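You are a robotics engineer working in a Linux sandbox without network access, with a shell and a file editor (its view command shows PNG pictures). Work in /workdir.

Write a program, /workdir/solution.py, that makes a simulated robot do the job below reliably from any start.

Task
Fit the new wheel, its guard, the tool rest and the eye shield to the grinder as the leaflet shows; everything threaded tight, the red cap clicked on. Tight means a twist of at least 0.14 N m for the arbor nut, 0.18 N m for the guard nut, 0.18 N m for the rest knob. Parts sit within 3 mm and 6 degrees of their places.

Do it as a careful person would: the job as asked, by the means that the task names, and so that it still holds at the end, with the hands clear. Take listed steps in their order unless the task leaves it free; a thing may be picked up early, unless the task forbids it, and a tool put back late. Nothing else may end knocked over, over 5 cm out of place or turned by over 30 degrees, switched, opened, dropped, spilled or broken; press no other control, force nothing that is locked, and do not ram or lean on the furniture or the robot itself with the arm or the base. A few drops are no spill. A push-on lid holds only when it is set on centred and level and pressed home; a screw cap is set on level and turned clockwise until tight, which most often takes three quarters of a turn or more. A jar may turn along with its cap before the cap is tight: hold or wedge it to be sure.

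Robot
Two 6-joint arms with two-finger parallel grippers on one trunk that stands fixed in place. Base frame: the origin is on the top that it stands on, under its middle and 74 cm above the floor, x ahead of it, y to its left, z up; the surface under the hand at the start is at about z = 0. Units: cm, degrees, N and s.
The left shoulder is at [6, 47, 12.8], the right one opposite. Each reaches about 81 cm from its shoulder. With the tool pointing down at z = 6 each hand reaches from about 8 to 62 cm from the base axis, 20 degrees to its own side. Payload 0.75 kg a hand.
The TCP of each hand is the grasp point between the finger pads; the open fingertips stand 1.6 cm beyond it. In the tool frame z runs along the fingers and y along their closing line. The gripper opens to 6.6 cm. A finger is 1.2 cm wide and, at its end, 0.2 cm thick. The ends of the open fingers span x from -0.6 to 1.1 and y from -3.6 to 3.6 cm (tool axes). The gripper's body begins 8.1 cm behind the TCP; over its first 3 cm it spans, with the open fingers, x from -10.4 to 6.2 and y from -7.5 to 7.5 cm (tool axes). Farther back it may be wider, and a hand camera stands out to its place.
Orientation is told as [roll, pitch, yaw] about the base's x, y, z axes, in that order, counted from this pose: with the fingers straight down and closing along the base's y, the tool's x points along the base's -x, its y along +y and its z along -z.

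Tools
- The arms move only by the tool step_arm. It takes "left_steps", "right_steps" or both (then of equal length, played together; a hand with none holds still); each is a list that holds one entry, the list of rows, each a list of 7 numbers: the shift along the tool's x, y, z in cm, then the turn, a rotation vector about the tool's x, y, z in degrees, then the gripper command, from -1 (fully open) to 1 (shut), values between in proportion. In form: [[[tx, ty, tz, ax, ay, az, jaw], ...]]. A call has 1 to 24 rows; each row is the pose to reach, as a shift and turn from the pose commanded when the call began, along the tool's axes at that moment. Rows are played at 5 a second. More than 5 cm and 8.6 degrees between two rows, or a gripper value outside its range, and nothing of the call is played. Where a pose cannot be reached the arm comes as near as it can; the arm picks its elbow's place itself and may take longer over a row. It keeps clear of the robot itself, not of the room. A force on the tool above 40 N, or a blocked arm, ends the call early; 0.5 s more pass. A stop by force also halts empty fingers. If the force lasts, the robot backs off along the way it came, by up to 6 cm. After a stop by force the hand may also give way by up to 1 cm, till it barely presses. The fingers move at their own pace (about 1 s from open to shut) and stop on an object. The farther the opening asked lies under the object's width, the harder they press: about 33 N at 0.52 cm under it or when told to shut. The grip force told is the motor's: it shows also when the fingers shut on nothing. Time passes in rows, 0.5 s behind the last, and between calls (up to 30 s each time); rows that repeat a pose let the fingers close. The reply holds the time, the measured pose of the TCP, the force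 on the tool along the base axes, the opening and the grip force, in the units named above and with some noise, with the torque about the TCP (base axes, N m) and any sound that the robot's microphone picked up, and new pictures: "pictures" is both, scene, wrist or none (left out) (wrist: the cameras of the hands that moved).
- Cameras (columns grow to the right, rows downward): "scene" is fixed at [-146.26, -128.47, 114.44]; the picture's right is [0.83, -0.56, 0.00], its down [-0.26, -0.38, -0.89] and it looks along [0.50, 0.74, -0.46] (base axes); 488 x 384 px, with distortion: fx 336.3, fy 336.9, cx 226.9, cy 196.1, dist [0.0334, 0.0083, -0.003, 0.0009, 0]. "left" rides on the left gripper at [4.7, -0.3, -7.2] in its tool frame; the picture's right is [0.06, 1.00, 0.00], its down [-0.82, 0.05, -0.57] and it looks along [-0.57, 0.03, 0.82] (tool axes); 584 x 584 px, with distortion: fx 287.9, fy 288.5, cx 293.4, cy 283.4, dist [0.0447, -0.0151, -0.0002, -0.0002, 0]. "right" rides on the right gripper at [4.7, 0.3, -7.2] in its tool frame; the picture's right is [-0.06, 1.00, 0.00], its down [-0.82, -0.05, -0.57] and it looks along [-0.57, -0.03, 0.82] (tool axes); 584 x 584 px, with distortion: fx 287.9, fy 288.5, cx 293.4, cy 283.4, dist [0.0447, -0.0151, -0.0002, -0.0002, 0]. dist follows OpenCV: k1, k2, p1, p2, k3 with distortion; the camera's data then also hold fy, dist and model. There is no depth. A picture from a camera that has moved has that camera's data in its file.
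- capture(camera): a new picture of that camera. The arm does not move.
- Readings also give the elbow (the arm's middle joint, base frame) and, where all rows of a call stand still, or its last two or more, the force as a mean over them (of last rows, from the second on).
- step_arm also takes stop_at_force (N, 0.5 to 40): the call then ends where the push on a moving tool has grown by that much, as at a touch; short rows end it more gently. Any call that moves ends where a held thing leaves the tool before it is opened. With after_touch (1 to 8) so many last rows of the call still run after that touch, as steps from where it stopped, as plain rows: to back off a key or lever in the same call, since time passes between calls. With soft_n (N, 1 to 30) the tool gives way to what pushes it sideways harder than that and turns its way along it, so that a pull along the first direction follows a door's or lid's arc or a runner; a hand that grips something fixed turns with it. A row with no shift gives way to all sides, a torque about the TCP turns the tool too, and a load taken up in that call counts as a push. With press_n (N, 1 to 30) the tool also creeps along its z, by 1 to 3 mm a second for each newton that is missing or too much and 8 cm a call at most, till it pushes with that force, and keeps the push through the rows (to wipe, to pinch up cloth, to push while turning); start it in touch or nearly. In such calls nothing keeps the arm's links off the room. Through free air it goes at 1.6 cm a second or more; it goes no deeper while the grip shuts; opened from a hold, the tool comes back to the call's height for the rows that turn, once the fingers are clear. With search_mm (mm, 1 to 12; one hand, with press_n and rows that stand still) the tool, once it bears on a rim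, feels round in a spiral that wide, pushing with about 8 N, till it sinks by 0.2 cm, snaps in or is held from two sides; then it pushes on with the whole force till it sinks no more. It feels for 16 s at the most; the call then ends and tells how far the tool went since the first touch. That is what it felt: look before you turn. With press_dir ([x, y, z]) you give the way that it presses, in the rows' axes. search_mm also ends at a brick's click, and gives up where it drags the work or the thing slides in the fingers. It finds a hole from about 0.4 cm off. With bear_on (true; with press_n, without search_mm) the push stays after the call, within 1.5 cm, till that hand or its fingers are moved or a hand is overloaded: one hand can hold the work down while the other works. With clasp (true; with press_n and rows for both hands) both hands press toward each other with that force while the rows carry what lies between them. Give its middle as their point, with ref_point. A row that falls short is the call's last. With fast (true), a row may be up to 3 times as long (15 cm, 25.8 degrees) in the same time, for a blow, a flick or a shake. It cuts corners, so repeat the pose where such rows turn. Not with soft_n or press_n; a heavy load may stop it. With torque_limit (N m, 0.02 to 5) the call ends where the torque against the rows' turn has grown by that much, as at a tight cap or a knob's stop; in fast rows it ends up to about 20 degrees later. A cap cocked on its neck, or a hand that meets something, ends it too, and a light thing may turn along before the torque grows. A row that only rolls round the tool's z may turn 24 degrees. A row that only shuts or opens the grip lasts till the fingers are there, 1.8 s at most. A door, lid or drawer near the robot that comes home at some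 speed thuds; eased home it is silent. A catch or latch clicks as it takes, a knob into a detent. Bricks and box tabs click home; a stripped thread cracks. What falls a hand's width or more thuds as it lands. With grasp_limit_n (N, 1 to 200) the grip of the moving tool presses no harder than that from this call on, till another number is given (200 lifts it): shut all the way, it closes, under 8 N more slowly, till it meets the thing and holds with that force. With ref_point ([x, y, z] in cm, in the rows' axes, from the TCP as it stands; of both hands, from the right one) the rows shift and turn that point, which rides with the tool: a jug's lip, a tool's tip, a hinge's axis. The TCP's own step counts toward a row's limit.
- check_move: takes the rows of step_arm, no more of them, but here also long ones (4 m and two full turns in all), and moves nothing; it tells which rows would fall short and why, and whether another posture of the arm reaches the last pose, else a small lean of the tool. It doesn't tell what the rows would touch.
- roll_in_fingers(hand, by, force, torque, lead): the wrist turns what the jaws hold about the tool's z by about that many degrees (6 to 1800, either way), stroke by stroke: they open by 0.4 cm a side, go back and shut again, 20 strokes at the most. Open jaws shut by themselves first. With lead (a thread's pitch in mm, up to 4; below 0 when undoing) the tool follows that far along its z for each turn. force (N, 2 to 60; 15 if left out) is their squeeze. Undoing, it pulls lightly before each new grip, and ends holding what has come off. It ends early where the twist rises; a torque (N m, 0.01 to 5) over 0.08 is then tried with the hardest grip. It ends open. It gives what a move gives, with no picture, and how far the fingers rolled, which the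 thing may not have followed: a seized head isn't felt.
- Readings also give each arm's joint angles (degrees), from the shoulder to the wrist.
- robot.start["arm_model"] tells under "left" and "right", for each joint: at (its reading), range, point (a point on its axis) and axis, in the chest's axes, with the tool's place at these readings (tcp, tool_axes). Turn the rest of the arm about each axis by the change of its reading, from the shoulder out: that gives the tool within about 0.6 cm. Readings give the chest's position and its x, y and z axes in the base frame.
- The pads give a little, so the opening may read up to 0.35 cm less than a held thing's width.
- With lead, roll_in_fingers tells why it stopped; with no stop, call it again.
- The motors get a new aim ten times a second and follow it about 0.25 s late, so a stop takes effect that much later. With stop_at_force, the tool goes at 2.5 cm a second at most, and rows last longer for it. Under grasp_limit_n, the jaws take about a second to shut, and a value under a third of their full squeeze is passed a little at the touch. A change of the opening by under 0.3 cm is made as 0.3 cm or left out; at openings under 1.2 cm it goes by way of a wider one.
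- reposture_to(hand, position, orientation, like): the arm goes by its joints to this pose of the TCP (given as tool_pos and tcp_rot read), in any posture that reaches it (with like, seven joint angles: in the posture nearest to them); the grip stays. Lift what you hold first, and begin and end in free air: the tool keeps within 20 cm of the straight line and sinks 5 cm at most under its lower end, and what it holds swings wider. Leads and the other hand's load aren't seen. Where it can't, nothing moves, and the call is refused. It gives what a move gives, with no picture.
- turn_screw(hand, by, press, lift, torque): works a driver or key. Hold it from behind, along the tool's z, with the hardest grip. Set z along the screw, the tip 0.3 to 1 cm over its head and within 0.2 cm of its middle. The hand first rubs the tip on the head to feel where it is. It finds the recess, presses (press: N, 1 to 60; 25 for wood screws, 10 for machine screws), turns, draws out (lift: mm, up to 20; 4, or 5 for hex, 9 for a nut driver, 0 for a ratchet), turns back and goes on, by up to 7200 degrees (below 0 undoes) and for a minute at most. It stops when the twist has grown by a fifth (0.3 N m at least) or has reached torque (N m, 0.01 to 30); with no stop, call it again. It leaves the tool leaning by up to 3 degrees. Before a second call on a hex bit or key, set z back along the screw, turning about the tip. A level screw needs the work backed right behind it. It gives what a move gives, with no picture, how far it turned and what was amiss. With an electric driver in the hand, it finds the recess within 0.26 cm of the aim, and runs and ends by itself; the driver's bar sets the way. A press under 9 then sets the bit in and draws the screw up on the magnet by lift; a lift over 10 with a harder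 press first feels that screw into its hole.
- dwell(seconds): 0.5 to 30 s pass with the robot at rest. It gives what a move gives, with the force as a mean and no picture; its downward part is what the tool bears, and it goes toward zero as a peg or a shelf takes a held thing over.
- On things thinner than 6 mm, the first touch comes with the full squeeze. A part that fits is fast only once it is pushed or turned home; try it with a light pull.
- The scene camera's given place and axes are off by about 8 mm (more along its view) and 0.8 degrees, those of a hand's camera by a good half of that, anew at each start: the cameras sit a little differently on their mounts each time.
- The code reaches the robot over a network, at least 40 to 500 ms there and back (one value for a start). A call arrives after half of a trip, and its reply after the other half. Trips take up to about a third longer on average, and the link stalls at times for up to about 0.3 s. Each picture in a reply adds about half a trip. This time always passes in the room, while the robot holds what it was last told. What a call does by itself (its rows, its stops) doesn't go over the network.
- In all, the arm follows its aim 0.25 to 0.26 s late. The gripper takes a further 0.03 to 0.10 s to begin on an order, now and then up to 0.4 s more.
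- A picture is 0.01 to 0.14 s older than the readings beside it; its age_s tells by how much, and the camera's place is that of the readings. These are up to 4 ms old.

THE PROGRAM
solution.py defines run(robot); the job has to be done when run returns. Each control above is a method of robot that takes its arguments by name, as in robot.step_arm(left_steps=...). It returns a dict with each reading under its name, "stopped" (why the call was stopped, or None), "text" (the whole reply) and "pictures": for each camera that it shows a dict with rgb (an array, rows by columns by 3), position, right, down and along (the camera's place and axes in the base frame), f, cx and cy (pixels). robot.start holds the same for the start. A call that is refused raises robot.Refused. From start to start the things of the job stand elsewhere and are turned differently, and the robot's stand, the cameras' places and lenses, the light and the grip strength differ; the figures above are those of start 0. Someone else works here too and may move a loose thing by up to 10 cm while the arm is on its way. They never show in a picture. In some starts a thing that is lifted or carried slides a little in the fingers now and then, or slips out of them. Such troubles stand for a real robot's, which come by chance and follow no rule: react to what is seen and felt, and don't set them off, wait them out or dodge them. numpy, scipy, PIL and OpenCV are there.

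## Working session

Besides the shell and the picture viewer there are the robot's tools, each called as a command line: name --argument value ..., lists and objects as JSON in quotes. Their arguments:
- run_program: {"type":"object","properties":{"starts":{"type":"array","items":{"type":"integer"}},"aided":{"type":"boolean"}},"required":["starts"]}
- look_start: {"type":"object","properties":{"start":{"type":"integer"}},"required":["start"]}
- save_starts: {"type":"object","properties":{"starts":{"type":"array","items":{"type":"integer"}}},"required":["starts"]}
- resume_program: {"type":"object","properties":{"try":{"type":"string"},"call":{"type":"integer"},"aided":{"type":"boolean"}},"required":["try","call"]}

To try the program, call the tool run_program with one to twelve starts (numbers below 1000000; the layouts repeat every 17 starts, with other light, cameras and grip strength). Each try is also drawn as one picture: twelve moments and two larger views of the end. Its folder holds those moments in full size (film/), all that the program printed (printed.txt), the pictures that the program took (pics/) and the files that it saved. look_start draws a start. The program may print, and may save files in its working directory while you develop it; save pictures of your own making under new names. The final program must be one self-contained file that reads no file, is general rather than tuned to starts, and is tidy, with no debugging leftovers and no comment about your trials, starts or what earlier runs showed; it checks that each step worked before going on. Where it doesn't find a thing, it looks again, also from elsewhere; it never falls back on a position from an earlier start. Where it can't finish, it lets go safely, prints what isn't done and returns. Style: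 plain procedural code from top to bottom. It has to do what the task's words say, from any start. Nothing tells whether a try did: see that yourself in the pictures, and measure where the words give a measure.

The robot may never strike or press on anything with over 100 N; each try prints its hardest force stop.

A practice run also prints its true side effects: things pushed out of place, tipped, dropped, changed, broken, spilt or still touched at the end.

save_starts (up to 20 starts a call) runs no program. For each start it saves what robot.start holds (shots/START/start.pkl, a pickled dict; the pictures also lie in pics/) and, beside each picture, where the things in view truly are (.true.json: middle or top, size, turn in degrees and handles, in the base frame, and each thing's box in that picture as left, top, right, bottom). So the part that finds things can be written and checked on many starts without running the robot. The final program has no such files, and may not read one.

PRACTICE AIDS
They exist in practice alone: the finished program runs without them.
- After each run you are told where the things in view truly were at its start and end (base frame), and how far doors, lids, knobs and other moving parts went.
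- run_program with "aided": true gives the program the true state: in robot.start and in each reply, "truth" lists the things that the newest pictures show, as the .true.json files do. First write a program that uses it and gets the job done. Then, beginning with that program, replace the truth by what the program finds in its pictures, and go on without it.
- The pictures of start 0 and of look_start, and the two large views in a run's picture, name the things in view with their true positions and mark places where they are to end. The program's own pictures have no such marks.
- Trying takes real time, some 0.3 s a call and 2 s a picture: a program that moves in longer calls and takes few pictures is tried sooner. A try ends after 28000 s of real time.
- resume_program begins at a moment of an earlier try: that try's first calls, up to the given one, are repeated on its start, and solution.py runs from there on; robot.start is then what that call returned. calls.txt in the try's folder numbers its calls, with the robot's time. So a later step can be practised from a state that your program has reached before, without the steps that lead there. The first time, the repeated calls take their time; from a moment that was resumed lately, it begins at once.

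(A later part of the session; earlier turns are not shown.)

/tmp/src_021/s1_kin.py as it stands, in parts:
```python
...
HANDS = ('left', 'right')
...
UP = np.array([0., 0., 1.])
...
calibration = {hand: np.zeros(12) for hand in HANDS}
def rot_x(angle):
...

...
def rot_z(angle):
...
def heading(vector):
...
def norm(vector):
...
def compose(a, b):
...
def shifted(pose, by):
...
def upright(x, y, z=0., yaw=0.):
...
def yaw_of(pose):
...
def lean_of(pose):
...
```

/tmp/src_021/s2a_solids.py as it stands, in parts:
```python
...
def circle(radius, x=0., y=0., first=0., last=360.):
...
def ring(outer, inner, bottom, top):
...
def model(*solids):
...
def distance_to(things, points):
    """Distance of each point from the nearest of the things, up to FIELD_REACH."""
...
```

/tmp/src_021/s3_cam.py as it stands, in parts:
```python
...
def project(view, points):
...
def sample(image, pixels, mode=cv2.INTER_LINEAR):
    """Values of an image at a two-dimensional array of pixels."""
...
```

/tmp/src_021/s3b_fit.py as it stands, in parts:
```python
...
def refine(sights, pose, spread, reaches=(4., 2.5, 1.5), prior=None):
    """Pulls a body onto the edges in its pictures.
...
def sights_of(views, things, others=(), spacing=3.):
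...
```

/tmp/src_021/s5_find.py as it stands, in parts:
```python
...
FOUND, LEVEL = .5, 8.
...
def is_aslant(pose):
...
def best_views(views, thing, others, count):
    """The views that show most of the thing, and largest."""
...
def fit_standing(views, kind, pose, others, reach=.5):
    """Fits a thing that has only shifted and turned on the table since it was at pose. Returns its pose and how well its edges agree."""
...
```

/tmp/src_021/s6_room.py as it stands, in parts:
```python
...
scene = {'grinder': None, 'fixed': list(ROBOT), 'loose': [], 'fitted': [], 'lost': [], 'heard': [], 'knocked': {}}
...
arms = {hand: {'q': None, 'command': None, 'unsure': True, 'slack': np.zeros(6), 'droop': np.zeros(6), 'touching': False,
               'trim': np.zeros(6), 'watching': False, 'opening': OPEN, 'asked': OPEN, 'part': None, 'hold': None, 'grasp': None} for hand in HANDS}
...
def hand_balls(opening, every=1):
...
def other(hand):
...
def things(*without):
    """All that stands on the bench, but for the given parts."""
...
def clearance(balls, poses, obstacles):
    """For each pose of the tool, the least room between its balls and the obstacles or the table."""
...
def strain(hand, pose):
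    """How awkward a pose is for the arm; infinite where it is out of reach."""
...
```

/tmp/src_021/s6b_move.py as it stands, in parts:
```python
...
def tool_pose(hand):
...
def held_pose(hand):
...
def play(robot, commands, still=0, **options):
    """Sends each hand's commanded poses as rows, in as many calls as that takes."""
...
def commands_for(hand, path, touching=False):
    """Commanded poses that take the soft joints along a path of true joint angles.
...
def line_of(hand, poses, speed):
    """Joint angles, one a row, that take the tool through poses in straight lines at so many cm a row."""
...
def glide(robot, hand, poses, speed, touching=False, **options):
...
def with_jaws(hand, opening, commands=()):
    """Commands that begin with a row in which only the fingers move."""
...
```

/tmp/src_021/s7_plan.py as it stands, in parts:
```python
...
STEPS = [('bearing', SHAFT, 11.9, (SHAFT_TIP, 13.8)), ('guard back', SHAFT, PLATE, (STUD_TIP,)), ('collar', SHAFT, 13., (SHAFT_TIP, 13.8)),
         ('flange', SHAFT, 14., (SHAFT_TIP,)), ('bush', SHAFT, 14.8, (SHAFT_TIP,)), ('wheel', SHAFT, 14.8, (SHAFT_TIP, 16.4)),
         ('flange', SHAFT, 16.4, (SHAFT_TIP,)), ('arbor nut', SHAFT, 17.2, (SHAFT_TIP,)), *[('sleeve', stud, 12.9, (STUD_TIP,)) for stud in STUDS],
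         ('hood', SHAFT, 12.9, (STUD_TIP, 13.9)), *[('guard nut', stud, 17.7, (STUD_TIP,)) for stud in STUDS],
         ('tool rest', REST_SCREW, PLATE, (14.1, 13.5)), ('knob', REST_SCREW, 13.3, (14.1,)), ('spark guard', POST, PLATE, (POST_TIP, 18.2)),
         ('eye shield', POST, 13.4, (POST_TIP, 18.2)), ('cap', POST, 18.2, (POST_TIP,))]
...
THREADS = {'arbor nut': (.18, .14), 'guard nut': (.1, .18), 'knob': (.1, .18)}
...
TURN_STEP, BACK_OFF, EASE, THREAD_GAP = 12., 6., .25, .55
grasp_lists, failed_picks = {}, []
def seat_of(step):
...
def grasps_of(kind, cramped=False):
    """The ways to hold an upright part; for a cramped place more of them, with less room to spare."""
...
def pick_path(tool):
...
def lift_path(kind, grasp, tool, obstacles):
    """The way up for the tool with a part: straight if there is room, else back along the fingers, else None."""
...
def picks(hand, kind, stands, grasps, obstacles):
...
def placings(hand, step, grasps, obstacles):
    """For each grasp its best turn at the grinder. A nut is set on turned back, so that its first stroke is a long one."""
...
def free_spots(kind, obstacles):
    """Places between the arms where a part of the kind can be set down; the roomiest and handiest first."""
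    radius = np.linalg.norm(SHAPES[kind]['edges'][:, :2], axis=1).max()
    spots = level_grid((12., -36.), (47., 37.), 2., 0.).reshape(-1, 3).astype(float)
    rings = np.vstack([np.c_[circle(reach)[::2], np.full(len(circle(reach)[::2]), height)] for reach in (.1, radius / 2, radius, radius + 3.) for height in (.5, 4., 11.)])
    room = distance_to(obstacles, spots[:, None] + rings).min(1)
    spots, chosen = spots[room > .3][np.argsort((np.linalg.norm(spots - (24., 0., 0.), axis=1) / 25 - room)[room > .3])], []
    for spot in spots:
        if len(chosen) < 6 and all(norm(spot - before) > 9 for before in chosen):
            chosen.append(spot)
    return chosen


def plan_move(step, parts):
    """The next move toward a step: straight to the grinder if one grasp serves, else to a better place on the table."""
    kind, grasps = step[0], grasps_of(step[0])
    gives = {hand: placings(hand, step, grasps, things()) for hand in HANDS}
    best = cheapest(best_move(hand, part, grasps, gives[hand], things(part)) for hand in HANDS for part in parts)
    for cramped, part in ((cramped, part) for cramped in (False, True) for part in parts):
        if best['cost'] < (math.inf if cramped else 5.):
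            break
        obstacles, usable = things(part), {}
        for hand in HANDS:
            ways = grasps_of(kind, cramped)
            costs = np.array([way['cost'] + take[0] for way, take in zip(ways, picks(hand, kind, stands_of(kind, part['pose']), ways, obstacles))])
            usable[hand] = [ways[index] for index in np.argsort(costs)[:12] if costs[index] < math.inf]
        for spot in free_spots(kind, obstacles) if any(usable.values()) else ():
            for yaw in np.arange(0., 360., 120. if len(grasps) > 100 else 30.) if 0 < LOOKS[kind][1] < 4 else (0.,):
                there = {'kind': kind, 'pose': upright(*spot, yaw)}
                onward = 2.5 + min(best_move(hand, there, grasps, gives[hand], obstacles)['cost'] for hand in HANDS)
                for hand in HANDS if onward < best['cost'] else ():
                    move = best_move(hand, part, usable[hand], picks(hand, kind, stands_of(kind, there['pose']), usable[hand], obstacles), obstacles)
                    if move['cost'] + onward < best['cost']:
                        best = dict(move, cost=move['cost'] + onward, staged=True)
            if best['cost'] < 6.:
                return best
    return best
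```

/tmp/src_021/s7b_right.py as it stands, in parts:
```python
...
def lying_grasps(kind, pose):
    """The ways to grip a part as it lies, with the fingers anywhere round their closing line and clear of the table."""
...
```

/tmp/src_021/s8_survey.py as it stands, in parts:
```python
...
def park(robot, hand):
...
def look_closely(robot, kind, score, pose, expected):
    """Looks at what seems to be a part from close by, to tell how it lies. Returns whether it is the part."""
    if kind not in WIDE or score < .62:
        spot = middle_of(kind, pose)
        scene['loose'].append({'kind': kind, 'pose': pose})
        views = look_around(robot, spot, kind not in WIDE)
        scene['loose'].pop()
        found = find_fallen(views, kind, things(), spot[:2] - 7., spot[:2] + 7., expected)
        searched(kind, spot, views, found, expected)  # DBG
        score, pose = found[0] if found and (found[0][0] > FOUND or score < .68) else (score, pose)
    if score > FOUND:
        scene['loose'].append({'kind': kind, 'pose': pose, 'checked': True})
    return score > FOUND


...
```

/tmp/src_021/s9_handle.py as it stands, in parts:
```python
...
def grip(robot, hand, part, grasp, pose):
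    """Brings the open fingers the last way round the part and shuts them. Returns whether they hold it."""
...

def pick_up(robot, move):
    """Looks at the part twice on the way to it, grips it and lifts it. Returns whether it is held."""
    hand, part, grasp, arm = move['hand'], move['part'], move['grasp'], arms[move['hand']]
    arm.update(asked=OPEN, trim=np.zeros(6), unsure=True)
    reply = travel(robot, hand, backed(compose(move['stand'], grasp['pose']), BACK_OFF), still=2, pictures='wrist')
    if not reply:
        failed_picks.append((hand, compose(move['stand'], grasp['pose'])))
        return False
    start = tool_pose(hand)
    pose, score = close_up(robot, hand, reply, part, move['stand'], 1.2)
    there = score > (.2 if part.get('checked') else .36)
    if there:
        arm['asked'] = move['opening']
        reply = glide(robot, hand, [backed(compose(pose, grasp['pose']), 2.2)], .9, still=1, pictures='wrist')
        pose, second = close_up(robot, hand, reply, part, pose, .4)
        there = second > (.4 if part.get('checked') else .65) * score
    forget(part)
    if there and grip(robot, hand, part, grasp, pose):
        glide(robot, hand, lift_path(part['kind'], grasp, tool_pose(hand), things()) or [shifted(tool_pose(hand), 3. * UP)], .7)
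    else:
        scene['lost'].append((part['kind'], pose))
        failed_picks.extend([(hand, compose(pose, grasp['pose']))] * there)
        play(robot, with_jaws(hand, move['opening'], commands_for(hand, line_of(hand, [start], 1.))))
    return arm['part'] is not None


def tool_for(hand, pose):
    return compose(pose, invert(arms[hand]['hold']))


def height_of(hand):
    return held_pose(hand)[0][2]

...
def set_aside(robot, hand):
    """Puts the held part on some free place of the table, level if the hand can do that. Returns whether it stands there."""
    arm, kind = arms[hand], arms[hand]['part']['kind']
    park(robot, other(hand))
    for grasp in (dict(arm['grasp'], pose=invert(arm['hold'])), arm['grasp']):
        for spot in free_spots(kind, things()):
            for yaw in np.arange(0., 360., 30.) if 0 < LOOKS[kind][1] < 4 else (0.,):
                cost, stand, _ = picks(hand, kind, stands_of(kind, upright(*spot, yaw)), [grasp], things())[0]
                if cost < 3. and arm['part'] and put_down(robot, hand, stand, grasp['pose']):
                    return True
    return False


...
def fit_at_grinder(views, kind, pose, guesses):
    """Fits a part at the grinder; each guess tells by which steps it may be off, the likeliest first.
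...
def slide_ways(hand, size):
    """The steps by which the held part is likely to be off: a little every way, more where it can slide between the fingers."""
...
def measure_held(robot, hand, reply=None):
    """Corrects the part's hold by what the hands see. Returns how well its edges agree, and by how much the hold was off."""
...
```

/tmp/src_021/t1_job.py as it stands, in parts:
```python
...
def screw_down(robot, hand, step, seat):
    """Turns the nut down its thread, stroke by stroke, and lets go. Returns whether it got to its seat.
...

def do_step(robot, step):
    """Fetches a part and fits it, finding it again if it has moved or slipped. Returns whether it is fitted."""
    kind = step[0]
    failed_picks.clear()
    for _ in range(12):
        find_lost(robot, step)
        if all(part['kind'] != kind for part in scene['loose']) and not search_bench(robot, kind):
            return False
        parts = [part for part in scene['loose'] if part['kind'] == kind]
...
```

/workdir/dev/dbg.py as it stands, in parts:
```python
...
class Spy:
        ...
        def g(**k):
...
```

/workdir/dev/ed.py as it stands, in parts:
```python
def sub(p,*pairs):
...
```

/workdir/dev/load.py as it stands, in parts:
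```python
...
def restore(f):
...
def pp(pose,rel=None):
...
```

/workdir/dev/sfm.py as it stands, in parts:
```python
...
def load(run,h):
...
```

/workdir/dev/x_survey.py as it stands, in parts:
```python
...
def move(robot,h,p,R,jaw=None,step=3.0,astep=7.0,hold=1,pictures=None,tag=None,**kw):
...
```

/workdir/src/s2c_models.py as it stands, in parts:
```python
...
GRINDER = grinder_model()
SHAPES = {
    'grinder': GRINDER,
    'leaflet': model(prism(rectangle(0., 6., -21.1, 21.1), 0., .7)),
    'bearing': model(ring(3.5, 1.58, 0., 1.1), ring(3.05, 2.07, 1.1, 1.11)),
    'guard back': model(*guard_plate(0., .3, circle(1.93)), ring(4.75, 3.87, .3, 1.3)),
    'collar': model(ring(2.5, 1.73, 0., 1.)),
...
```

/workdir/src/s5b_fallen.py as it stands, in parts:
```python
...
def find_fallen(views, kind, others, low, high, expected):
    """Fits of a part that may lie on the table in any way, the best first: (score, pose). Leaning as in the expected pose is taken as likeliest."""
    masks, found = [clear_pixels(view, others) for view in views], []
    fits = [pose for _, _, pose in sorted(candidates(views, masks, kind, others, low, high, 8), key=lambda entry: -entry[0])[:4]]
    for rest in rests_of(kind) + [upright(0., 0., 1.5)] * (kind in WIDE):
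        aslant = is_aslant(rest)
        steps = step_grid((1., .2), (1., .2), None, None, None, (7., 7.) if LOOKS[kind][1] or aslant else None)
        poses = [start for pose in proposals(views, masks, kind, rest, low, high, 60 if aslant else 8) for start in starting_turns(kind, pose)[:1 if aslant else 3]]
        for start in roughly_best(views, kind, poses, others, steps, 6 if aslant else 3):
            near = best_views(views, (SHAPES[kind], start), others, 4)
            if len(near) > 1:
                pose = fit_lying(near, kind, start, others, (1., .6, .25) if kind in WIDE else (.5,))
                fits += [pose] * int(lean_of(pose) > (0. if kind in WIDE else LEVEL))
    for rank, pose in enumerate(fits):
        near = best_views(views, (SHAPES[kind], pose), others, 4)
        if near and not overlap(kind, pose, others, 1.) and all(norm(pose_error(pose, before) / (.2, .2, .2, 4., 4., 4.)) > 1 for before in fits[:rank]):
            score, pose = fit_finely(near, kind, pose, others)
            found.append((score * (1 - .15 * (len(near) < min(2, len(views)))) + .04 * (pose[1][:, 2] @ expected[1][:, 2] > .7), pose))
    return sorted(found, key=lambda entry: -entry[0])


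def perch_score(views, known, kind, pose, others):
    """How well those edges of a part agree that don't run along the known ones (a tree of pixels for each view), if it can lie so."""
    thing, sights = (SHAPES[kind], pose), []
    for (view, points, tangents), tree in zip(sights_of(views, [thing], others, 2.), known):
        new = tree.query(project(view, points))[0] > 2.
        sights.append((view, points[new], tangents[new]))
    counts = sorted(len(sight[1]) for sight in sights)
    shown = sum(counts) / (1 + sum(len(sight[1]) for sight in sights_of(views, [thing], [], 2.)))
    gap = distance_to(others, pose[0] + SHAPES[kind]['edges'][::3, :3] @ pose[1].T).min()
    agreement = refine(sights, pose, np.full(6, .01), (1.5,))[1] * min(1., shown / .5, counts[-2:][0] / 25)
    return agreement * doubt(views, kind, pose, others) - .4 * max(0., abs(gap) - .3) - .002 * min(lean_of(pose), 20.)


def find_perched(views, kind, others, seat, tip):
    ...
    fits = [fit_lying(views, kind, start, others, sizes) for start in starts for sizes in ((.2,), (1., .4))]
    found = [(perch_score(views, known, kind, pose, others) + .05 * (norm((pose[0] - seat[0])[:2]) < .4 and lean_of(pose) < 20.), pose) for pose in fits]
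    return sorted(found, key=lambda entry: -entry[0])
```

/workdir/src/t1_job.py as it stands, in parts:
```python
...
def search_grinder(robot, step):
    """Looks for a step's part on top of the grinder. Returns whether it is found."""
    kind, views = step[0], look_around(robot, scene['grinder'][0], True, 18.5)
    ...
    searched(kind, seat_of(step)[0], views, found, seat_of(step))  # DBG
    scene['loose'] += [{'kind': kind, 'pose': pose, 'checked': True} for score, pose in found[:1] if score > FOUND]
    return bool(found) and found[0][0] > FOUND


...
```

```bash
cd /workdir; cat > /tmp/e.py <<'E'
exec(open('dev/ed.py').read())
sub('src/s5b_fallen.py','''def perch_score(views, known, kind, pose, others):
    """How well those edges of a part agree that don't run along the known ones (a tree of pixels for each view), if it can lie so."""
''','''def perch_score(views, known, kind, pose, others, likely=False):
    """How well those edges of a part agree that don't run along the known ones (a tree of pixels for each view), if it can lie so.

    Unless the pose is a likely one, enough of them have to show in two views.
    """
''',"min(1., shown / .5, counts[-2:][0] / 25)","min(1., max(likely, min(shown / .5, counts[-2:][0] / 25)))",
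"""    return sorted(found, key=lambda entry: -entry[0])
""".join(['for pose in fits]\n','']),"""for pose in fits]
    seated = refine(sights_of(views, [(SHAPES[kind], seat)], others, 1.5), seat, [.03, .03, .08, .3, .3, 0.], (2., 1.5))[0]
    return sorted(found + [(perch_score(views, known, kind, seated, others, True) - .04, seated)], key=lambda entry: -entry[0])


def right_way_up(views, kind, pose, others):
    \"\"\"The pose, with an arbor nut that lies flat turned as it is: if its underside is up, the boss there shows as a dark ring round the hole.\"\"\"
    if kind != 'arbor nut' or is_aslant(pose):
        return pose
    flat, dips = upright(*(pose[0] + .6 * (pose[1][:, 2] - UP))), []
    for view in best_views(views, (SHAPES[kind], flat), others, 3):
        top = fit_standing([view], kind, flat, others, .4)[0][0] + 1.1 * UP
        side = heading(view['pose'][0] - top)
        spokes = np.array([rot_z(side + angle)[:, 0] for angle in np.arange(-70., 71., 7.)])
        shades = sample(view['rgb'], project(view, top + np.arange(.7, 1.4, .05)[:, None, None] * spokes)).mean((1, 2)) + 1.
        dips.append(1 - (shades / np.minimum(np.maximum.accumulate(shades), np.maximum.accumulate(shades[::-1])[::-1])).min())
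    return (flat[0] + 1.2 * UP, rot_x(180.)) if dips and np.median(dips) > .09 else flat
""")
sub('src/s8_survey.py',"""        score, pose = found[0] if found and (found[0][0] > FOUND or score < .68) else (score, pose)
""","""        score, pose = found[0] if found and (found[0][0] > FOUND or score < .68) else (score, pose)
        pose = right_way_up(views, kind, pose, things())
""")
sub('src/t1_job.py',"""    scene['loose'] += [{'kind': kind, 'pose': pose, 'checked': True} for score, pose in found[:1] if score > FOUND]
    return bool(found) and found[0][0] > FOUND
""","""    if found and found[0][0] > FOUND:
        scene['loose'].append({'kind': kind, 'pose': right_way_up(views, kind, found[0][1], things()), 'checked': True})
""",'''    """Looks for a step's part on top of the grinder. Returns whether it is found."""''','''    """Looks for a step's part on top of the grinder."""''')
sub('src/s7_plan.py',"""    rings = np.vstack([np.c_[circle(reach)[::2], np.full(len(circle(reach)[::2]), height)] for reach in (.1, radius / 2, radius, radius + 3.) for height in (.5, 4., 11.)])
    room = distance_to(obstacles, spots[:, None] + rings).min(1)
""","""    rings = [circle(reach)[::2] for reach in np.arange(radius + 3., 0., -1.5)]
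    points = np.vstack([np.c_[ring, np.full(len(ring), height)] for ring in rings for height in (.5, 4., 11.)])
    room = distance_to(obstacles, spots[:, None] + points).min(1)
""")
E
python /tmp/e.py; sed -n 9,13p src/s2a_solids.py; sed -n '/^def distance_to/,$p' src/s2a_solids.py; cat src/s6_room.py
```

```text
def circle(radius, x=0., y=0., first=0., last=360.):
    sides = 20 if radius < .7 else 32 if radius < 3 else 64
    angles = np.radians(np.linspace(first, last, math.ceil(sides * abs(last - first) / 360) + 1))
    return np.c_[x + radius * np.cos(angles), y + radius * np.sin(angles)][:-1 if last - first == 360 else None]

def distance_to(things, points):
    """Distance of each point from the nearest of the things, up to FIELD_REACH."""
    flat = np.asarray(points, np.float32).reshape(-1, 3)
    x, y, z = flat.T.copy()
    nearest = np.full(len(flat), FIELD_REACH, np.float32)
    for shape, (origin, axes) in things:
        middle, half = origin + axes @ (shape['low'] + shape['high']) / 2, np.abs(axes) @ ((shape['high'] - shape['low']) / 2 + FIELD_REACH)
        middle, half = middle.astype(np.float32), half.astype(np.float32)
        near = np.flatnonzero((np.abs(z - middle[2]) < half[2]) & (np.abs(y - middle[1]) < half[1]) & (np.abs(x - middle[0]) < half[0]))
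        local = (flat[near] - origin) @ axes
        for solid in shape['solids'] if len(near) else ():
            close = np.flatnonzero(((local > solid['low'] - FIELD_REACH) & (local < solid['high'] + FIELD_REACH)).all(1))
            cell = ((local[close, :2] - solid['low'][:2] + FIELD_REACH) / FIELD_STEP + .5).astype(int)
            level = outline_field(solid)[cell[:, 1], cell[:, 0]]
            vertical = np.maximum(solid['low'][2] - local[close, 2], local[close, 2] - solid['high'][2])
            distance = np.hypot(np.maximum(level, 0), np.maximum(vertical, 0)) + np.minimum(np.maximum(level, vertical), 0)
            nearest[near[close]] = np.minimum(nearest[near[close]], distance)
    return nearest.reshape(np.shape(points)[:-1])


# ----------------------------------------------------------------------------- what stands where, and room to move

scene = {'grinder': None, 'fixed': list(ROBOT), 'loose': [], 'fitted': [], 'lost': [], 'heard': [], 'knocked': {}}
# For each arm: the motors' angles, the pose commanded and how the joints trail it, the opening read and asked,
# and the part held with its pose in the tool frame and the grasp meant.
arms = {hand: {'q': None, 'command': None, 'unsure': True, 'slack': np.zeros(6), 'droop': np.zeros(6), 'touching': False,
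               'trim': np.zeros(6), 'watching': False, 'opening': OPEN, 'asked': OPEN, 'part': None, 'hold': None, 'grasp': None} for hand in HANDS}

# The rail, the hand's camera, the housing across from it and the wrist, as x, y and z ranges in the tool frame.
HAND_BOXES = ((-2.2, 2.2, -7.5, 7.5, -10.8, -8.1), (2., 6.2, -1.5, 1.5, -10.5, -6.7), (-11.2, -2., -2.3, 2.3, -15., -9.8), (-3.2, 3.2, -3.8, 3.8, -23., -10.8))
HAND_CORNERS = np.array([(0., 7.5, -9.), (0., -7.5, -9.), (-11., 0., -11.), (6., 0., -8.), (0., 2.5, 1.6), (0., -2.5, 1.6)])
FOREARM_SHAPE = model(prism(circle(3.6)[::4], -3., 33., seen=False))


def finger_points():
    """Points on one finger, each with the room that it needs."""
    points = []
    for z in (1.56, 1.25, .9, .5, 0., -.6, -1.2, -1.8, -2.6, -3.4, -4.3, -5.3, -6.5):
        far, near, inner, outer = [np.interp(-z, -FINGER[:, 0], FINGER[:, k]) for k in range(1, 5)]
        step = .45 if z > -.1 else .8 if z > -2 else 1.2
        xs, ys = np.linspace(far, near, math.ceil((near - far) / step) + 1), np.linspace(inner, outer, math.ceil((outer - inner - .05) / step) + 1)
        points += [(x, y, z, .05 * (1.56 - z)) for x in xs for y in ys if x in (far, near) or y in (inner, outer)]
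    return np.array(points)


def box_balls():
    balls = []
    for box in HAND_BOXES:
        axes = [np.linspace(low + 1.2, high - 1.2, math.ceil((high - low - 2.4) / 2.3) + 1) for low, high in np.reshape(box, (3, 2))]
        balls += [(x, y, z, 2.2) for x in axes[0] for y in axes[1] for z in axes[2]]
    return np.array(balls)


FINGER_POINTS, BOX_BALLS = finger_points(), box_balls()


def hand_balls(opening, every=1):
    finger = FINGER_POINTS[::every] + (0., opening / 2, 0., 0.)
    return np.vstack([finger, finger * (1, -1, 1, 1), BOX_BALLS])


def part_balls(kind, hold, count=150):
    points = SHAPES[kind]['edges'][:, :3]
    points = points[::max(1, len(points) // count)]
    return np.c_[hold[0] + points @ hold[1].T, np.zeros(len(points))]


def hand_shape(opening):
    """A hand as a model in its tool frame."""
    solids = [prism(rectangle(*box[:4]), *box[4:], seen=False) for box in HAND_BOXES]
    for tipward, back in zip(FINGER, FINGER[1:]):
        for side in (-1, 1):
            solids.append(prism(rectangle(back[1], back[2], side * (opening / 2 + tipward[3]), side * (opening / 2 + back[4])), back[0], tipward[0], seen=False))
    return model(*solids)


def limb(start, end):
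    way = (end - start) / norm(end - start)
    across = np.cross(way, (.6, .8, .01))
    across /= norm(across)
    return FOREARM_SHAPE, (start, np.c_[across, np.cross(way, across), way])


def arm_things(hand, q=None):
    """An arm with what it holds, as it stands or at the true joint angles q."""
    arm = arms[hand]
    elbow, wrist, tool = arm_points(hand, joints(hand) if q is None else q)
    found = [(hand_shape(arm['opening']), tool), limb(elbow, wrist), limb(SHOULDER[hand], elbow)]
    return found + ([(SHAPES[arm['part']['kind']], compose(tool, arm['hold']))] if arm['part'] else [])


def other(hand):
    return HANDS[hand == 'left']


def assembly():
    return [(GRINDER, scene['grinder'])] + [(SHAPES[part['kind']], part['pose']) for part in scene['fitted']]


def things(*without):
    """All that stands on the bench, but for the given parts."""
    parts = [part for part in scene['loose'] + scene['fitted'] if all(part is not left_out for left_out in without)]
    return scene['fixed'] + [(SHAPES[part['kind']], part['pose']) for part in parts]


def forget(part):
    scene['loose'] = [loose for loose in scene['loose'] if loose is not part]


def clearance(balls, poses, obstacles):
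    """For each pose of the tool, the least room between its balls and the obstacles or the table."""
    origins, axes = np.array([pose[0] for pose in poses], np.float32), np.array([pose[1] for pose in poses], np.float32)
    points = origins[:, None] + np.float32(balls[:, :3]) @ axes.transpose(0, 2, 1)
    over_table = points[..., 2] + 1.5 * (balls[:, 3] < .1)
    return (np.minimum(distance_to(obstacles, points), over_table) - balls[:, 3]).min(1)


def strain(hand, pose):
    """How awkward a pose is for the arm; infinite where it is out of reach."""
    q = inverse(hand, pose)
    if q is None or q[2] < 33. or q[4] < 10. or abs(q[0]) > 125 or abs(q[3]) > 110:
        return math.inf
    if (np.abs(q - calibration[hand][:6] - (JOINT_MAX + JOINT_MIN) / 2) > (JOINT_MAX - JOINT_MIN) / 2 - 8).any():
        return math.inf
    from_base = min(math.hypot(x, y) + max(0., z - 8.) for x, y, z in (pose[0] - SHOULDER[hand] + HAND_CORNERS @ pose[1].T).tolist())
    excess = (62. - q[2]) / 22, (25. - q[4]) / 12, (abs(q[3]) - 45) / 45, (q[2] - 150) / 15, (abs(q[5]) - 145) / 15, (16.3 - from_base) / 2
    return sum(max(0., value) ** 2 for value in excess)


def crowding(room):
    return np.where(room > .02, (np.maximum(.9 - room, 0) / .45) ** 2, math.inf)


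def forearm_room(hand, postures, obstacles):
    return distance_to(obstacles, np.array([np.linspace(*arm_points(hand, q)[:2], 8) for q in postures])).min(1)


def room_along(hand, path, obstacles):
    """The tool's places along joint angles, and at each the room of the hand with its load and of the forearm's axis."""
    arm = arms[hand]
    postures = np.vstack([np.linspace(start, end, math.ceil(np.abs((end - start) * (1., 1., .8, .4, .4, .25)).max() / 1.5) + 2) for start, end in zip(path, path[1:])])
    poses, balls = [forward(hand, q) for q in postures], hand_balls(max(arm['opening'], arm['asked'] * (arm['part'] is None)), 3)
    if arm['part']:
        balls = np.vstack([balls, part_balls(arm['part']['kind'], arm['hold'])])
    return np.array([pose[0] for pose in poses]), np.c_[clearance(balls, poses, obstacles), forearm_room(hand, postures, obstacles)]


def raised(hand, q, height):
    """The hand with its turn kept, lifted to a height and drawn in as far as that needs."""
    position, axes = forward(hand, q)
    inward = (SHOULDER[hand] - position) * (1, 1, 0)
    for share in (0., .06, .12, .2, .3):
        pose = np.r_[(position + share * inward)[:2], max(height, position[2])], axes
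        if strain(hand, pose) < math.inf:
            return inverse(hand, pose)
    return q


def detour(hand, start, end, is_clear):
    """Grows random paths from both postures till two of them meet. Returns the whole path, or None."""
    chance, trees = np.random.default_rng(0), ([[start]], [[end]])
    for attempt in range(400):
        growing, facing = trees[attempt % 2], trees[1 - attempt % 2]
        aim = start + (end - start) * chance.random() + chance.normal(size=6) * (18., 25., 25., 8., 25., 30.)
        path = min(growing, key=lambda path: norm(path[-1] - aim))
        q = path[-1] + (aim - path[-1]) * min(1., chance.uniform(8., 40.) / norm(aim - path[-1]))
        if strain(hand, forward(hand, q)) < math.inf and abs(q[5]) < 165 and q[4] > 10 and is_clear([path[-1], q]):
            growing.append(path + [q])
            rest = min(facing, key=lambda path: norm(path[-1] - q))
            if is_clear([q, rest[-1]]):
                return (path + [q] + rest[::-1])[::1 - 2 * (attempt % 2)]
    return None


def route(hand, start, end, obstacles):
    """Joint angles to pass through between two postures, or None. Near them the arm may be as close to things as it is there."""
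    ends = [[values[0] for values in room_along(hand, [q, q], obstacles)] for q in (start, end)]

    def is_clear(path, room=.7):
        tips, found = room_along(hand, path, obstacles)
        near_ends = np.min([there - .15 + .25 * np.linalg.norm(tips - tip, axis=1)[:, None] for tip, there in ends], 0)
        return bool((found >= np.minimum((room, 3.9), near_ends)).all())

    routes = [[start, end]]
    for height in (14., 22., 24., 27., 30., 36.):
        first, last = raised(hand, start, height), raised(hand, end, height)
        routes += [[start, last, end], [start, first, end], [start, first, last, end]]
    tucked = [np.array([q[0], -25., 100., 0., 85., q[5]]) for q in (start, end)]
    for height in (0., 24., 30.):
        routes.append([start, raised(hand, start, height), *tucked, raised(hand, end, height), end])
    for room in (1.7, .9):
        for path in routes:
            if is_clear(path, room):
                return path
    return detour(hand, start, end, is_clear)
```

```bash
cd /workdir; sed -i 's/points = np.vstack(\[np.c_\[ring, np.full(len(ring), height)\] for ring in rings for height/points = np.vstack([np.c_[loop, np.full(len(loop), height)] for loop in loops for height/; s/    rings = \[circle(reach)\[::2\] for reach in np.arange(radius + 3., 0., -1.5)\]/    loops = [circle(reach)[::2] for reach in np.arange(radius + 3., 0., -1.5)]/' src/s7_plan.py; cat > /tmp/t17.py <<'E'
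exec(open('/workdir/dev/load.py').read())
restore('runs/021_start110/end.pkl'); part=[p for p in scene['loose'] if p['kind']=='guard back'][0]; print(pp(part['pose'])); G=grasps_of('guard back'); O=things(part)
for h in HANDS:
    r=[(g['tilt'],round(heading(g['pose'][1][:,1])),[round(strain(h,t),1) for t in pick_path(compose(part['pose'],g['pose']))],clearance(hand_balls(6.5),pick_path(compose(part['pose'],g['pose'])),O),lift_path('guard back',g,compose(part['pose'],g['pose']),O) is not None) for g in G]
    r=[x for x in r if x[2][0]<9]; print(h,len(r),r[:6])
    print(min(x[0] for x in picks(h,'guard back',[part['pose']],G,O)), min(x[0] for x in placings(h,STEPS[1],G,things())), min(x[0] for x in placings(h,STEPS[1],G,O)))
restore('runs/021_start107/end.pkl'); part=[p for p in scene['loose'] if p['kind']=='sleeve'][0]; print(pp(part['pose']),pp(scene['grinder'])); G=lying_grasps('sleeve',part['pose']); O=things(part)
print([(s['low'],s['high']) for s in GRINDER['solids']][:5]); print([(p['kind'],p['pose'][0]) for p in scene['loose']])
for h in HANDS:
    print(h,[(g['tilt'],g['end'],round(strain(h,compose(part['pose'],g['pose'])),1),float(clearance(hand_balls(2.4),pick_path(compose(part['pose'],g['pose'])),O).min().round(1))) for g in G if g['end']==1 and strain(h,compose(part['pose'],g['pose']))<99])
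t=time.time(); print(free_spots('wheel',O),time.time()-t)
E
python /tmp/t17.py
```

```text
[40.54 -2.08 18.36] l0.1 y-5
left 40 [(40.0, 90, [np.float64(0.3), np.float64(0.3), np.float64(0.3), np.float64(0.4), np.float64(0.5)], array([1.8, 1.8, 1.8, 1.8, 1.8]), True), (50.0, 90, [np.float64(0.0), np.float64(0.0), np.float64(0.0), np.float64(0.0), np.float64(0.0)], array([1.8, 1.8, 1.8, 1.8, 1.8]), True), (50.0, 102, [np.float64(0.6), np.float64(0.6), np.float64(0.7), np.float64(0.7), np.float64(1.0)], array([1.8, 1.8, 1.8, 1.8, 1.8]), True), (-30.0, 174, [np.float64(0.9), np.float64(0.9), np.float64(1.0), np.float64(1.1), np.float64(1.7)], array([1.8, 1.8, 1.8, 1.8, 1.8]), True), (-30.0, -174, [np.float64(0.3), np.float64(0.3), np.float64(0.3), np.float64(0.3), np.float64(0.4)], array([1.8, 1.8, 1.8, 1.8, 1.8]), True), (-20.0, -162, [np.float64(2.0), np.float64(2.0), np.float64(2.1), inf, inf], array([1.8, 1.8, 1.8, 1.8, 1.8]), True)]
0.0 inf 0.5145115836023862
right 66 [(30.0, 90, [np.float64(0.5), np.float64(0.5), np.float64(0.6), np.float64(0.7), np.float64(1.4)], array([1.8, 1.8, 1.8, 1.8, 1.8]), True), (40.0, 90, [np.float64(0.0), np.float64(0.0), np.float64(0.1), np.float64(0.1), np.float64(0.2)], array([1.8, 1.8, 1.8, 1.8, 1.8]), True), (50.0, 90, [np.float64(0.0), np.float64(0.0), np.float64(0.0), np.float64(0.0), np.float64(0.0)], array([1.8, 1.8, 1.8, 1.8, 1.8]), True), (20.0, 102, [np.float64(0.9), np.float64(0.9), np.float64(1.1), np.float64(1.4), inf], array([1.8, 1.8, 1.8, 1.8, 1.8]), True), (30.0, 102, [np.float64(0.1), np.float64(0.1), np.float64(0.1), np.float64(0.1), np.float64(0.3)], array([1.8, 1.8, 1.8, 1.8, 1.8]), True), (40.0, 102, [0.0, 0.0, 0.0, 0.0, 0.0], array([1.8, 1.8, 1.8, 1.8, 1.8]), True)]
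0.0 inf 0.0
[47.74  0.27  0.43] l90.3 y18 [35.48  3.4  -0.  ] l0.0 y0
[(array([-5.  , -5.  , 10.55]), array([ 5. ,  5. , 12.6])), (array([-4.9 , -4.9 , 10.55]), array([ 4.9,  4.9, 12. ])), (array([-8.8 ,  0.55, 11.77]), array([-1.28,  7.25, 12.6 ])), (array([-10.8 ,  -6.95,  11.77]), array([-2.5 ,  0.99, 12.6 ])), (array([-8.2 ,  5.85, 12.6 ]), array([-7.4 ,  6.65, 18.2 ]))]
[('hood', array([ 36.62, -16.12,  -0.  ])), ('cap', array([26.13, 11.79, -0.  ])), ('eye shield', array([24.06, 43.15, -0.  ])), ('tool rest', array([ 13.29, -28.53,  -0.  ])), ('spark guard', array([ 20.98, -17.93,  -0.  ])), ('peg board', array([ 32.27, -34.28,  -0.  ])), ('guard nut', array([21.69, 12.9 ,  0.  ])), ('guard nut', array([39.89, 12.43,  0.  ])), ('knob', array([ 45.3 , -30.03,   0.  ])), ('guard nut', array([17.09, -5.24, -0.  ])), ('sleeve', array([47.74,  0.27,  0.43])), ('block', array([45.19, 42.97, -0.  ]))]
left [(np.float64(-155.0), 1, np.float64(2.0), -5.7), (np.float64(-150.0), 1, np.float64(1.2), -4.3), (np.float64(-145.0), 1, np.float64(0.6), -2.9), (np.float64(-140.0), 1, np.float64(0.1), -2.4), (np.float64(-135.0), 1, np.float64(0.0), -2.4), (np.float64(-130.0), 1, 0.0, -2.4), (np.float64(-125.0), 1, np.float64(0.0), -2.4), (np.float64(-120.0), 1, np.float64(0.1), -2.9), (np.float64(-115.0), 1, np.float64(0.5), -2.8), (np.float64(-110.0), 1, np.float64(1.7), -3.0), (np.float64(115.0), 1, np.float64(0.8), -3.0), (np.float64(120.0), 1, np.float64(0.2), -3.0), (np.float64(125.0), 1, np.float64(0.0), -2.6), (np.float64(130.0), 1, 0.0, -2.4), (np.float64(135.0), 1, 0.0, -2.4), (np.float64(140.0), 1, np.float64(0.1), -2.4), (np.float64(145.0), 1, np.float64(0.5), -2.4), (np.float64(150.0), 1, np.float64(1.1), -2.4), (np.float64(155.0), 1, np.float64(1.9), -2.4)]
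right [(np.float64(-70.0), 1, np.float64(1.1), -2.6), (np.float64(-65.0), 1, np.float64(0.6), -3.0), (np.float64(-60.0), 1, np.float64(0.4), -3.4), (np.float64(-55.0), 1, np.float64(0.2), -3.9), (np.float64(-50.0), 1, np.float64(0.1), -4.3), (np.float64(-45.0), 1, np.float64(0.0), -4.8), (np.float64(-40.0), 1, np.float64(0.1), -5.3), (np.float64(-35.0), 1, np.float64(0.1), -5.8), (np.float64(-30.0), 1, np.float64(0.2), -6.3), (np.float64(-25.0), 1, np.float64(0.4), -6.4), (np.float64(25.0), 1, np.float64(0.4), -6.6), (np.float64(30.0), 1, np.float64(0.3), -6.6), (np.float64(35.0), 1, np.float64(0.1), -6.2), (np.float64(40.0), 1, np.float64(0.1), -5.7), (np.float64(45.0), 1, np.float64(0.0), -5.2), (np.float64(50.0), 1, np.float64(0.1), -4.7), (np.float64(55.0), 1, np.float64(0.1), -4.2), (np.float64(60.0), 1, np.float64(0.3), -3.8), (np.float64(65.0), 1, np.float64(0.5), -3.3), (np.float64(70.0), 1, np.float64(0.9), -2.9), (np.float64(75.0), 1, np.float64(1.5), -2.6)]
[array([32., 26.,  0.]), array([46., 26.,  0.]), array([12., 24.,  0.]), array([22., 26.,  0.]), array([34., 36.,  0.])] 0.15878653526306152
```

```bash
cd /workdir; cat > /tmp/e.py <<'E'
exec(open('dev/ed.py').read())
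sub('src/s7_plan.py',"gives = {hand: placings(hand, step, grasps, things()) for hand in HANDS}","gives = {hand: placings(hand, step, grasps, things(*parts)) for hand in HANDS}")
sub('src/s9_handle.py',"""def pick_up(robot, move):
    \"\"\"Looks at the part twice on the way to it, grips it and lifts it. Returns whether it is held.\"\"\"
""","""def take_hold(robot, move):
    \"\"\"Looks at the part twice on the way to it and grips it. Returns whether it is held.\"\"\"
""","""    if there and grip(robot, hand, part, grasp, pose):
        glide(robot, hand, lift_path(part['kind'], grasp, tool_pose(hand), things()) or [shifted(tool_pose(hand), 3. * UP)], .7)
    else:
        scene['lost'].append((part['kind'], pose))
        failed_picks.extend([(hand, compose(pose, grasp['pose']))] * there)
        play(robot, with_jaws(hand, move['opening'], commands_for(hand, line_of(hand, [start], 1.))))
    return arm['part'] is not None
""","""    if there and grip(robot, hand, part, grasp, pose):
        return True
    scene['lost'].append((part['kind'], pose))
    failed_picks.extend([(hand, compose(pose, grasp['pose']))] * there)
    play(robot, with_jaws(hand, move['opening'], commands_for(hand, line_of(hand, [start], 1.))))
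    return False


def pick_up(robot, move):
    \"\"\"Grips the part and lifts it. Returns whether it is held.\"\"\"
    hand = move['hand']
    if take_hold(robot, move):
        glide(robot, hand, lift_path(move['part']['kind'], move['grasp'], tool_pose(hand), things()) or [shifted(tool_pose(hand), 3. * UP)], .7)
    return arms[hand]['part'] is not None
""")
sub('src/t1_job.py',"""        park(robot, other(hand))
        if not pick_up(robot, move):
            continue
        say('picked'""","""        park(robot, other(hand))
        if is_on_thread(step, move['stand']) and not move.get('staged'):
            if screw_in_place(robot, step, move):
                return True
            continue
        if not pick_up(robot, move):
            continue
        say('picked'""",'''def do_step(robot, step):''','''def is_on_thread(step, pose):
    seat = seat_of(step)[0]
    return step[0] in THREADS and norm((pose[0] - seat)[:2]) < .25 and seat[2] - .3 < pose[0][2] < step[3][0] + .15 and lean_of(pose) < 4.


def screw_in_place(robot, step, move):
    """Grips a nut that has come to stand on its thread and turns it down. Returns whether it got to its seat."""
    hand, opening = move['hand'], move['grasp']['width'] + 2 * THREAD_GAP
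    if not take_hold(robot, dict(move, stand=(move['stand'][0], move['to'][1]), opening=opening)):
        return False
    measure_held(robot, hand)
    return screw_down(robot, hand, step, upright(*seat_of(step)[0], yaw_of(held_pose(hand))))


def do_step(robot, step):''')
E
python /tmp/e.py; cat src/s6b_move.py; cat > /tmp/t18.py <<'E'
exec(open('/workdir/dev/load.py').read())
OLD=model(ring(2.92, 1.3, 0., 1.2)); NEW=SHAPES['arbor nut']
import re
def say(*a): pass
for o in sorted(glob.glob('runs/02[01]*/out.txt')):
    L=list(open(o)); r=o[:-7]; on=False
    for i,l in enumerate(L):
        if '=====' in l: on='arbor nut' in l
        if on and ' down ' in l and 'measured' in L[i-1]:
            n=int(l.split()[0]); g=f'{r}aim{n:03d}.pkl'
            if not os.path.exists(g): continue
            d=pickle.load(open(g,'rb')); calibration.update(d['cal']); arms.update(d['arms']); scene.update(fitted=d['fitted'],grinder=d['grinder']); h=d['views'][0]['hand']; out=[]
            for S in (OLD,NEW):
                SHAPES['arbor nut']=S; p,a=fit_at_grinder(d['views'],'arbor nut',d['pose'],[slide_ways(h,s) for s in (.15,1.,2.,4.)]); out.append(f'{a:.2f} z{p[0][2]:.2f} off {norm((p[0]-d["grinder"][0])[:2]):.2f} l{lean_of(p):.1f}')
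            print(r[5:],l.split()[-1],out,L[i-1].split('true')[-1].strip(),flush=True)
E
python /tmp/t18.py
```

```text
# ----------------------------------------------------------------------------- moving the arms

MOST_DROOP = np.array([.2, .8, .8, .5, .6, .3])


def trailing(hand, q):
    """How the soft joints trail their command: by so much under the arm's weight, and by up to so much either way through friction."""
    elbow, wrist, tool = arm_points(hand, q)
    upper, fore, outer = np.diff([SHOULDER[hand], elbow, wrist, tool[0]], axis=0) @ rot_z(q[0])[:, 0]
    return (np.array([0., .65 - .03 * upper - .051 * fore - .018 * outer, -.33, 0., -.007 * outer, 0.]),
            np.array([.13, .38 + .0157 * (upper + fore + outer), .47, .1, .2, .11]))


def resting_command(hand):
    return forward(hand, arms[hand]['q'] + trailing(hand, arms[hand]['q'])[0])


def note(reply):
    scene['heard'] += re.findall('snap|click', str(reply.get('heard')))
    for hand in HANDS:
        if hand + '_joint angles' in reply:
            arms[hand].update(q=read_joints(reply, hand), opening=float(reply[hand + '_gripper_width']), angles=list(reply[hand + '_joint angles']),
                              force=np.array(reply[hand + '_wrist_force']), torque=np.array(reply[hand + '_ft_torque']))
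    return reply


def joints(hand):
    return arms[hand]['q'] + calibration[hand][:6] + arms[hand]['trim']


def tool_pose(hand):
    return forward(hand, joints(hand))


def held_pose(hand):
    return compose(tool_pose(hand), arms[hand]['hold'])


def play(robot, commands, still=0, **options):
    """Sends each hand's commanded poses as rows, in as many calls as that takes."""
    length = max(len(poses) for poses in commands.values()) + still
    for first in range(0, length, 24):
        steps = {}
        for hand, poses in commands.items():
            poses, (origin, axes) = (poses + poses[-1:] * length)[:length][first:first + 24], arms[hand]['command']
            jaw = min(1., max(-1., 1 - 2 * arms[hand]['asked'] / OPEN))
            steps[hand + '_steps'] = [[[*map(float, (pose[0] - origin) @ axes), *map(float, vec_of(axes.T @ pose[1])), jaw] for pose in poses]]
            arms[hand]['command'] = poses[-1]
        last = first + 24 >= length
        reply = note(robot.step_arm(**steps, **{key: value for key, value in options.items() if last or key != 'pictures'}))
        if 'out of reach' in reply['text']:
            for hand in commands:
                arms[hand]['unsure'] = True
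        if reply['stopped']:
            for hand in commands:
                arms[hand].update(command=resting_command(hand), unsure=True, slack=np.zeros(6))
            break
    for hand, arm in arms.items():
        if arm['part'] and (arm['opening'] < arm['grasp']['width'] - .7 or hand in commands and 'left the tool' in (reply['stopped'] or '')):
            lose_part(hand)
    return reply


def lose_part(hand):
    say('LOST', hand, pp(held_pose(hand)))  # DBG
    kind, arms[hand]['part'] = arms[hand]['part']['kind'], None
    for block in [part for part in scene['loose'] if part['kind'] == 'block' and kind == 'wheel']:
        forget(block)
        scene['knocked'].setdefault('block', block['pose'])
        scene['lost'].append(('block', block['pose']))
    scene['lost'].append((kind, held_pose(hand)))


def commands_for(hand, path, touching=False):
    """Commanded poses that take the soft joints along a path of true joint angles.

    Where the last move ended short in free air, that is put down to weight and made up for; not so after
    a move that may have touched something, or the tool would press ever harder on it.
    """
    arm, q = arms[hand], arms[hand]['q']
    sag, friction = trailing(hand, q)
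    lag = inverse(hand, arm['command']) - q - sag
    if not arm['touching']:
        beyond = lag - arm['droop'] - np.where(np.abs(arm['slack']) > .9 * friction, arm['slack'], np.clip(lag - arm['droop'], -friction, friction))
        arm['droop'] = np.clip(arm['droop'] + .45 * beyond, -MOST_DROOP, MOST_DROOP)
    slack, commands = np.clip(lag - arm['droop'], -friction, friction), [arm['command']]
    for goal in np.array(path) - calibration[hand][:6] - arm['trim']:
        sag, friction = trailing(hand, goal)
        slack, q = np.clip(slack + 2.5 * (goal - q), -friction, friction), goal
        pose = forward(hand, q + sag + slack + arm['droop'])
        step = pose_error(pose, commands[-1])
        count = math.ceil(max(norm(step[:3]) / 4.7, norm(step[3:]) / 8.4, 1e-6))
        commands += [moved(pose, -step * (count - 1 - i) / count) for i in range(count)]
    arm.update(slack=slack, touching=touching)
    return commands[1:]


def paced(hand, corners):
    """Joint angles, one a row, through the corners of a route; slow at its two ends."""
    dense = np.vstack([corners[0]] + [np.linspace(a, b, math.ceil(np.abs(b - a).max() / 2) + 2)[1:] for a, b in zip(corners, corners[1:])])
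    steps = np.array([pose_error(forward(hand, b), forward(hand, a)) for a, b in zip(dense, dense[1:])])
    run = np.r_[0, np.cumsum(np.maximum(np.linalg.norm(steps[:, :3], axis=1) / 3.8, np.linalg.norm(steps[:, 3:], axis=1) / 7.8) + 1e-6)]
    count = math.ceil(run[-1] + 2.2)
    pace = np.minimum(1., np.minimum(np.arange(count) + 1.2, count - np.arange(count) - .5) / 2.5)
    return [np.array([np.interp(at, run, column) for column in dense.T]) for at in np.cumsum(pace) / pace.sum() * run[-1]]


def settle_command(robot, hand):
    """Makes the command known exactly again; only in free air."""
    pose = resting_command(hand)
    angles = Rotation.from_matrix(pose[1] @ TOOL_DOWN.T).as_euler('xyz', degrees=True)
    try:
        note(robot.reposture_to(hand=hand, position=pose[0].tolist(), orientation=angles.tolist(), like=arms[hand]['angles']))
        arms[hand].update(command=pose, unsure=False, slack=np.zeros(6), droop=np.zeros(6))
    except robot.Refused:
        say('refused')  # DBG
        arms[hand]['command'] = arms[hand]['command'] or pose


def travel(robot, hand, pose, **options):
    """Takes the tool to a pose by a clear route. Returns the reply, or None where it did not get there."""
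    if arms[hand]['unsure']:
        settle_command(robot, hand)
    goal, arms[hand]['watching'] = inverse(hand, pose), False
    corners = None if goal is None else route(hand, joints(hand), goal, things() + arm_things(other(hand)))
    say('no route', hand, pp(tool_pose(hand)), pp(pose)) if not corners else 0  # DBG
    reply = corners and play(robot, {hand: commands_for(hand, paced(hand, corners))}, **options)
    return reply if reply and not reply['stopped'] and norm(tool_pose(hand)[0] - pose[0]) < 3. else None


def line_of(hand, poses, speed):
    """Joint angles, one a row, that take the tool through poses in straight lines at so many cm a row."""
    path, start = [], tool_pose(hand)
    for pose in poses:
        step = pose_error(pose, start)
        count = math.ceil(max(norm(step[:3]) / speed, norm(step[3:]) / 6., 1e-6))
        path += [inverse(hand, moved(start, step * (i + 1) / count)) for i in range(count)]
        start = pose
    return [q for q in path if q is not None] or [joints(hand)]


def glide(robot, hand, poses, speed, touching=False, **options):
    return play(robot, {hand: commands_for(hand, line_of(hand, poses, speed), touching)}, **options)


def with_jaws(hand, opening, commands=()):
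    """Commands that begin with a row in which only the fingers move."""
    arms[hand]['asked'] = opening
    return {hand: [arms[hand]['command'], *commands]}


def look(robot, hand, reply=None):
    """The hand's view, from the reply where that holds one, else from a new picture."""
    pictures = reply['pictures'] if reply and hand in (reply.get('pictures') or {}) else robot.capture(camera=hand)['pictures']
    return make_view(hand, arms[hand]['q'], arms[hand]['opening'], pictures[hand])


020_start0/ True ['0.70 z18.05 off 0.08 l0.3', '0.86 z18.05 off 0.07 l0.3'] [40.3, -2.0] z17.9 y-84 t0
020_start1/ True ['0.56 z18.10 off 0.08 l0.9', '0.57 z17.99 off 0.09 l0.5'] [40.3, -22.0] z17.9 y73 t0
020_start11/ True ['0.66 z18.01 off 0.09 l0.7', '0.82 z18.02 off 0.08 l0.6'] [35.3, -7.0] z17.9 y45 t0
020_start12/ True ['0.60 z18.18 off 0.03 l0.5', '0.71 z18.05 off 0.12 l0.3'] [35.3, 3.0] z17.9 y-116 t0
020_start13/ True ['0.65 z17.98 off 0.08 l0.9', '0.73 z17.99 off 0.05 l0.7'] [35.3, 3.0] z17.9 y180 t0
020_start14/ True ['0.65 z17.97 off 0.12 l1.3', '0.64 z17.99 off 0.05 l0.7'] [35.3, -7.0] z17.9 y56 t0
020_start15/ True ['0.63 z18.00 off 0.10 l0.8', '0.79 z18.01 off 0.09 l0.6'] [40.3, -2.0] z17.9 y178 t0
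020_start16/ True ['0.68 z18.06 off 0.03 l0.3', '0.85 z18.06 off 0.04 l0.2'] [40.3, -2.0] z17.9 y-101 t0
020_start3/ True ['0.64 z18.00 off 0.16 l0.9', '0.72 z18.02 off 0.11 l0.6'] [40.3, -2.0] z17.9 y13 t0
020_start7/ True ['0.67 z17.98 off 0.07 l0.7', '0.82 z17.99 off 0.06 l0.7'] [35.3, 3.0] z17.9 y77 t0
020_start8/ True ['0.63 z18.05 off 0.13 l0.5', '0.77 z18.06 off 0.12 l0.3'] [40.3, -2.0] z17.9 y-82 t0
021_start102/ True ['0.63 z18.11 off 0.00 l0.3', '0.74 z18.03 off 0.18 l0.4'] [40.3, -2.0] z17.9 y-85 t0
021_start104/ True ['0.66 z18.13 off 0.07 l0.5', '0.69 z18.03 off 0.12 l0.3'] [35.3, 3.0] z17.9 y38 t0
021_start107/ True ['0.67 z17.71 off 0.10 l2.8', '0.71 z17.71 off 0.15 l2.1'] [35.3, 3.1] z17.7 y-174 t180
021_start108/ True ['0.64 z18.01 off 0.09 l0.9', '0.70 z18.00 off 0.06 l0.3'] [35.3, 3.0] z17.9 y-163 t0
021_start112/ True ['0.70 z18.01 off 0.15 l0.8', '0.77 z18.02 off 0.12 l0.8'] [40.3, 3.0] z17.9 y152 t0
```

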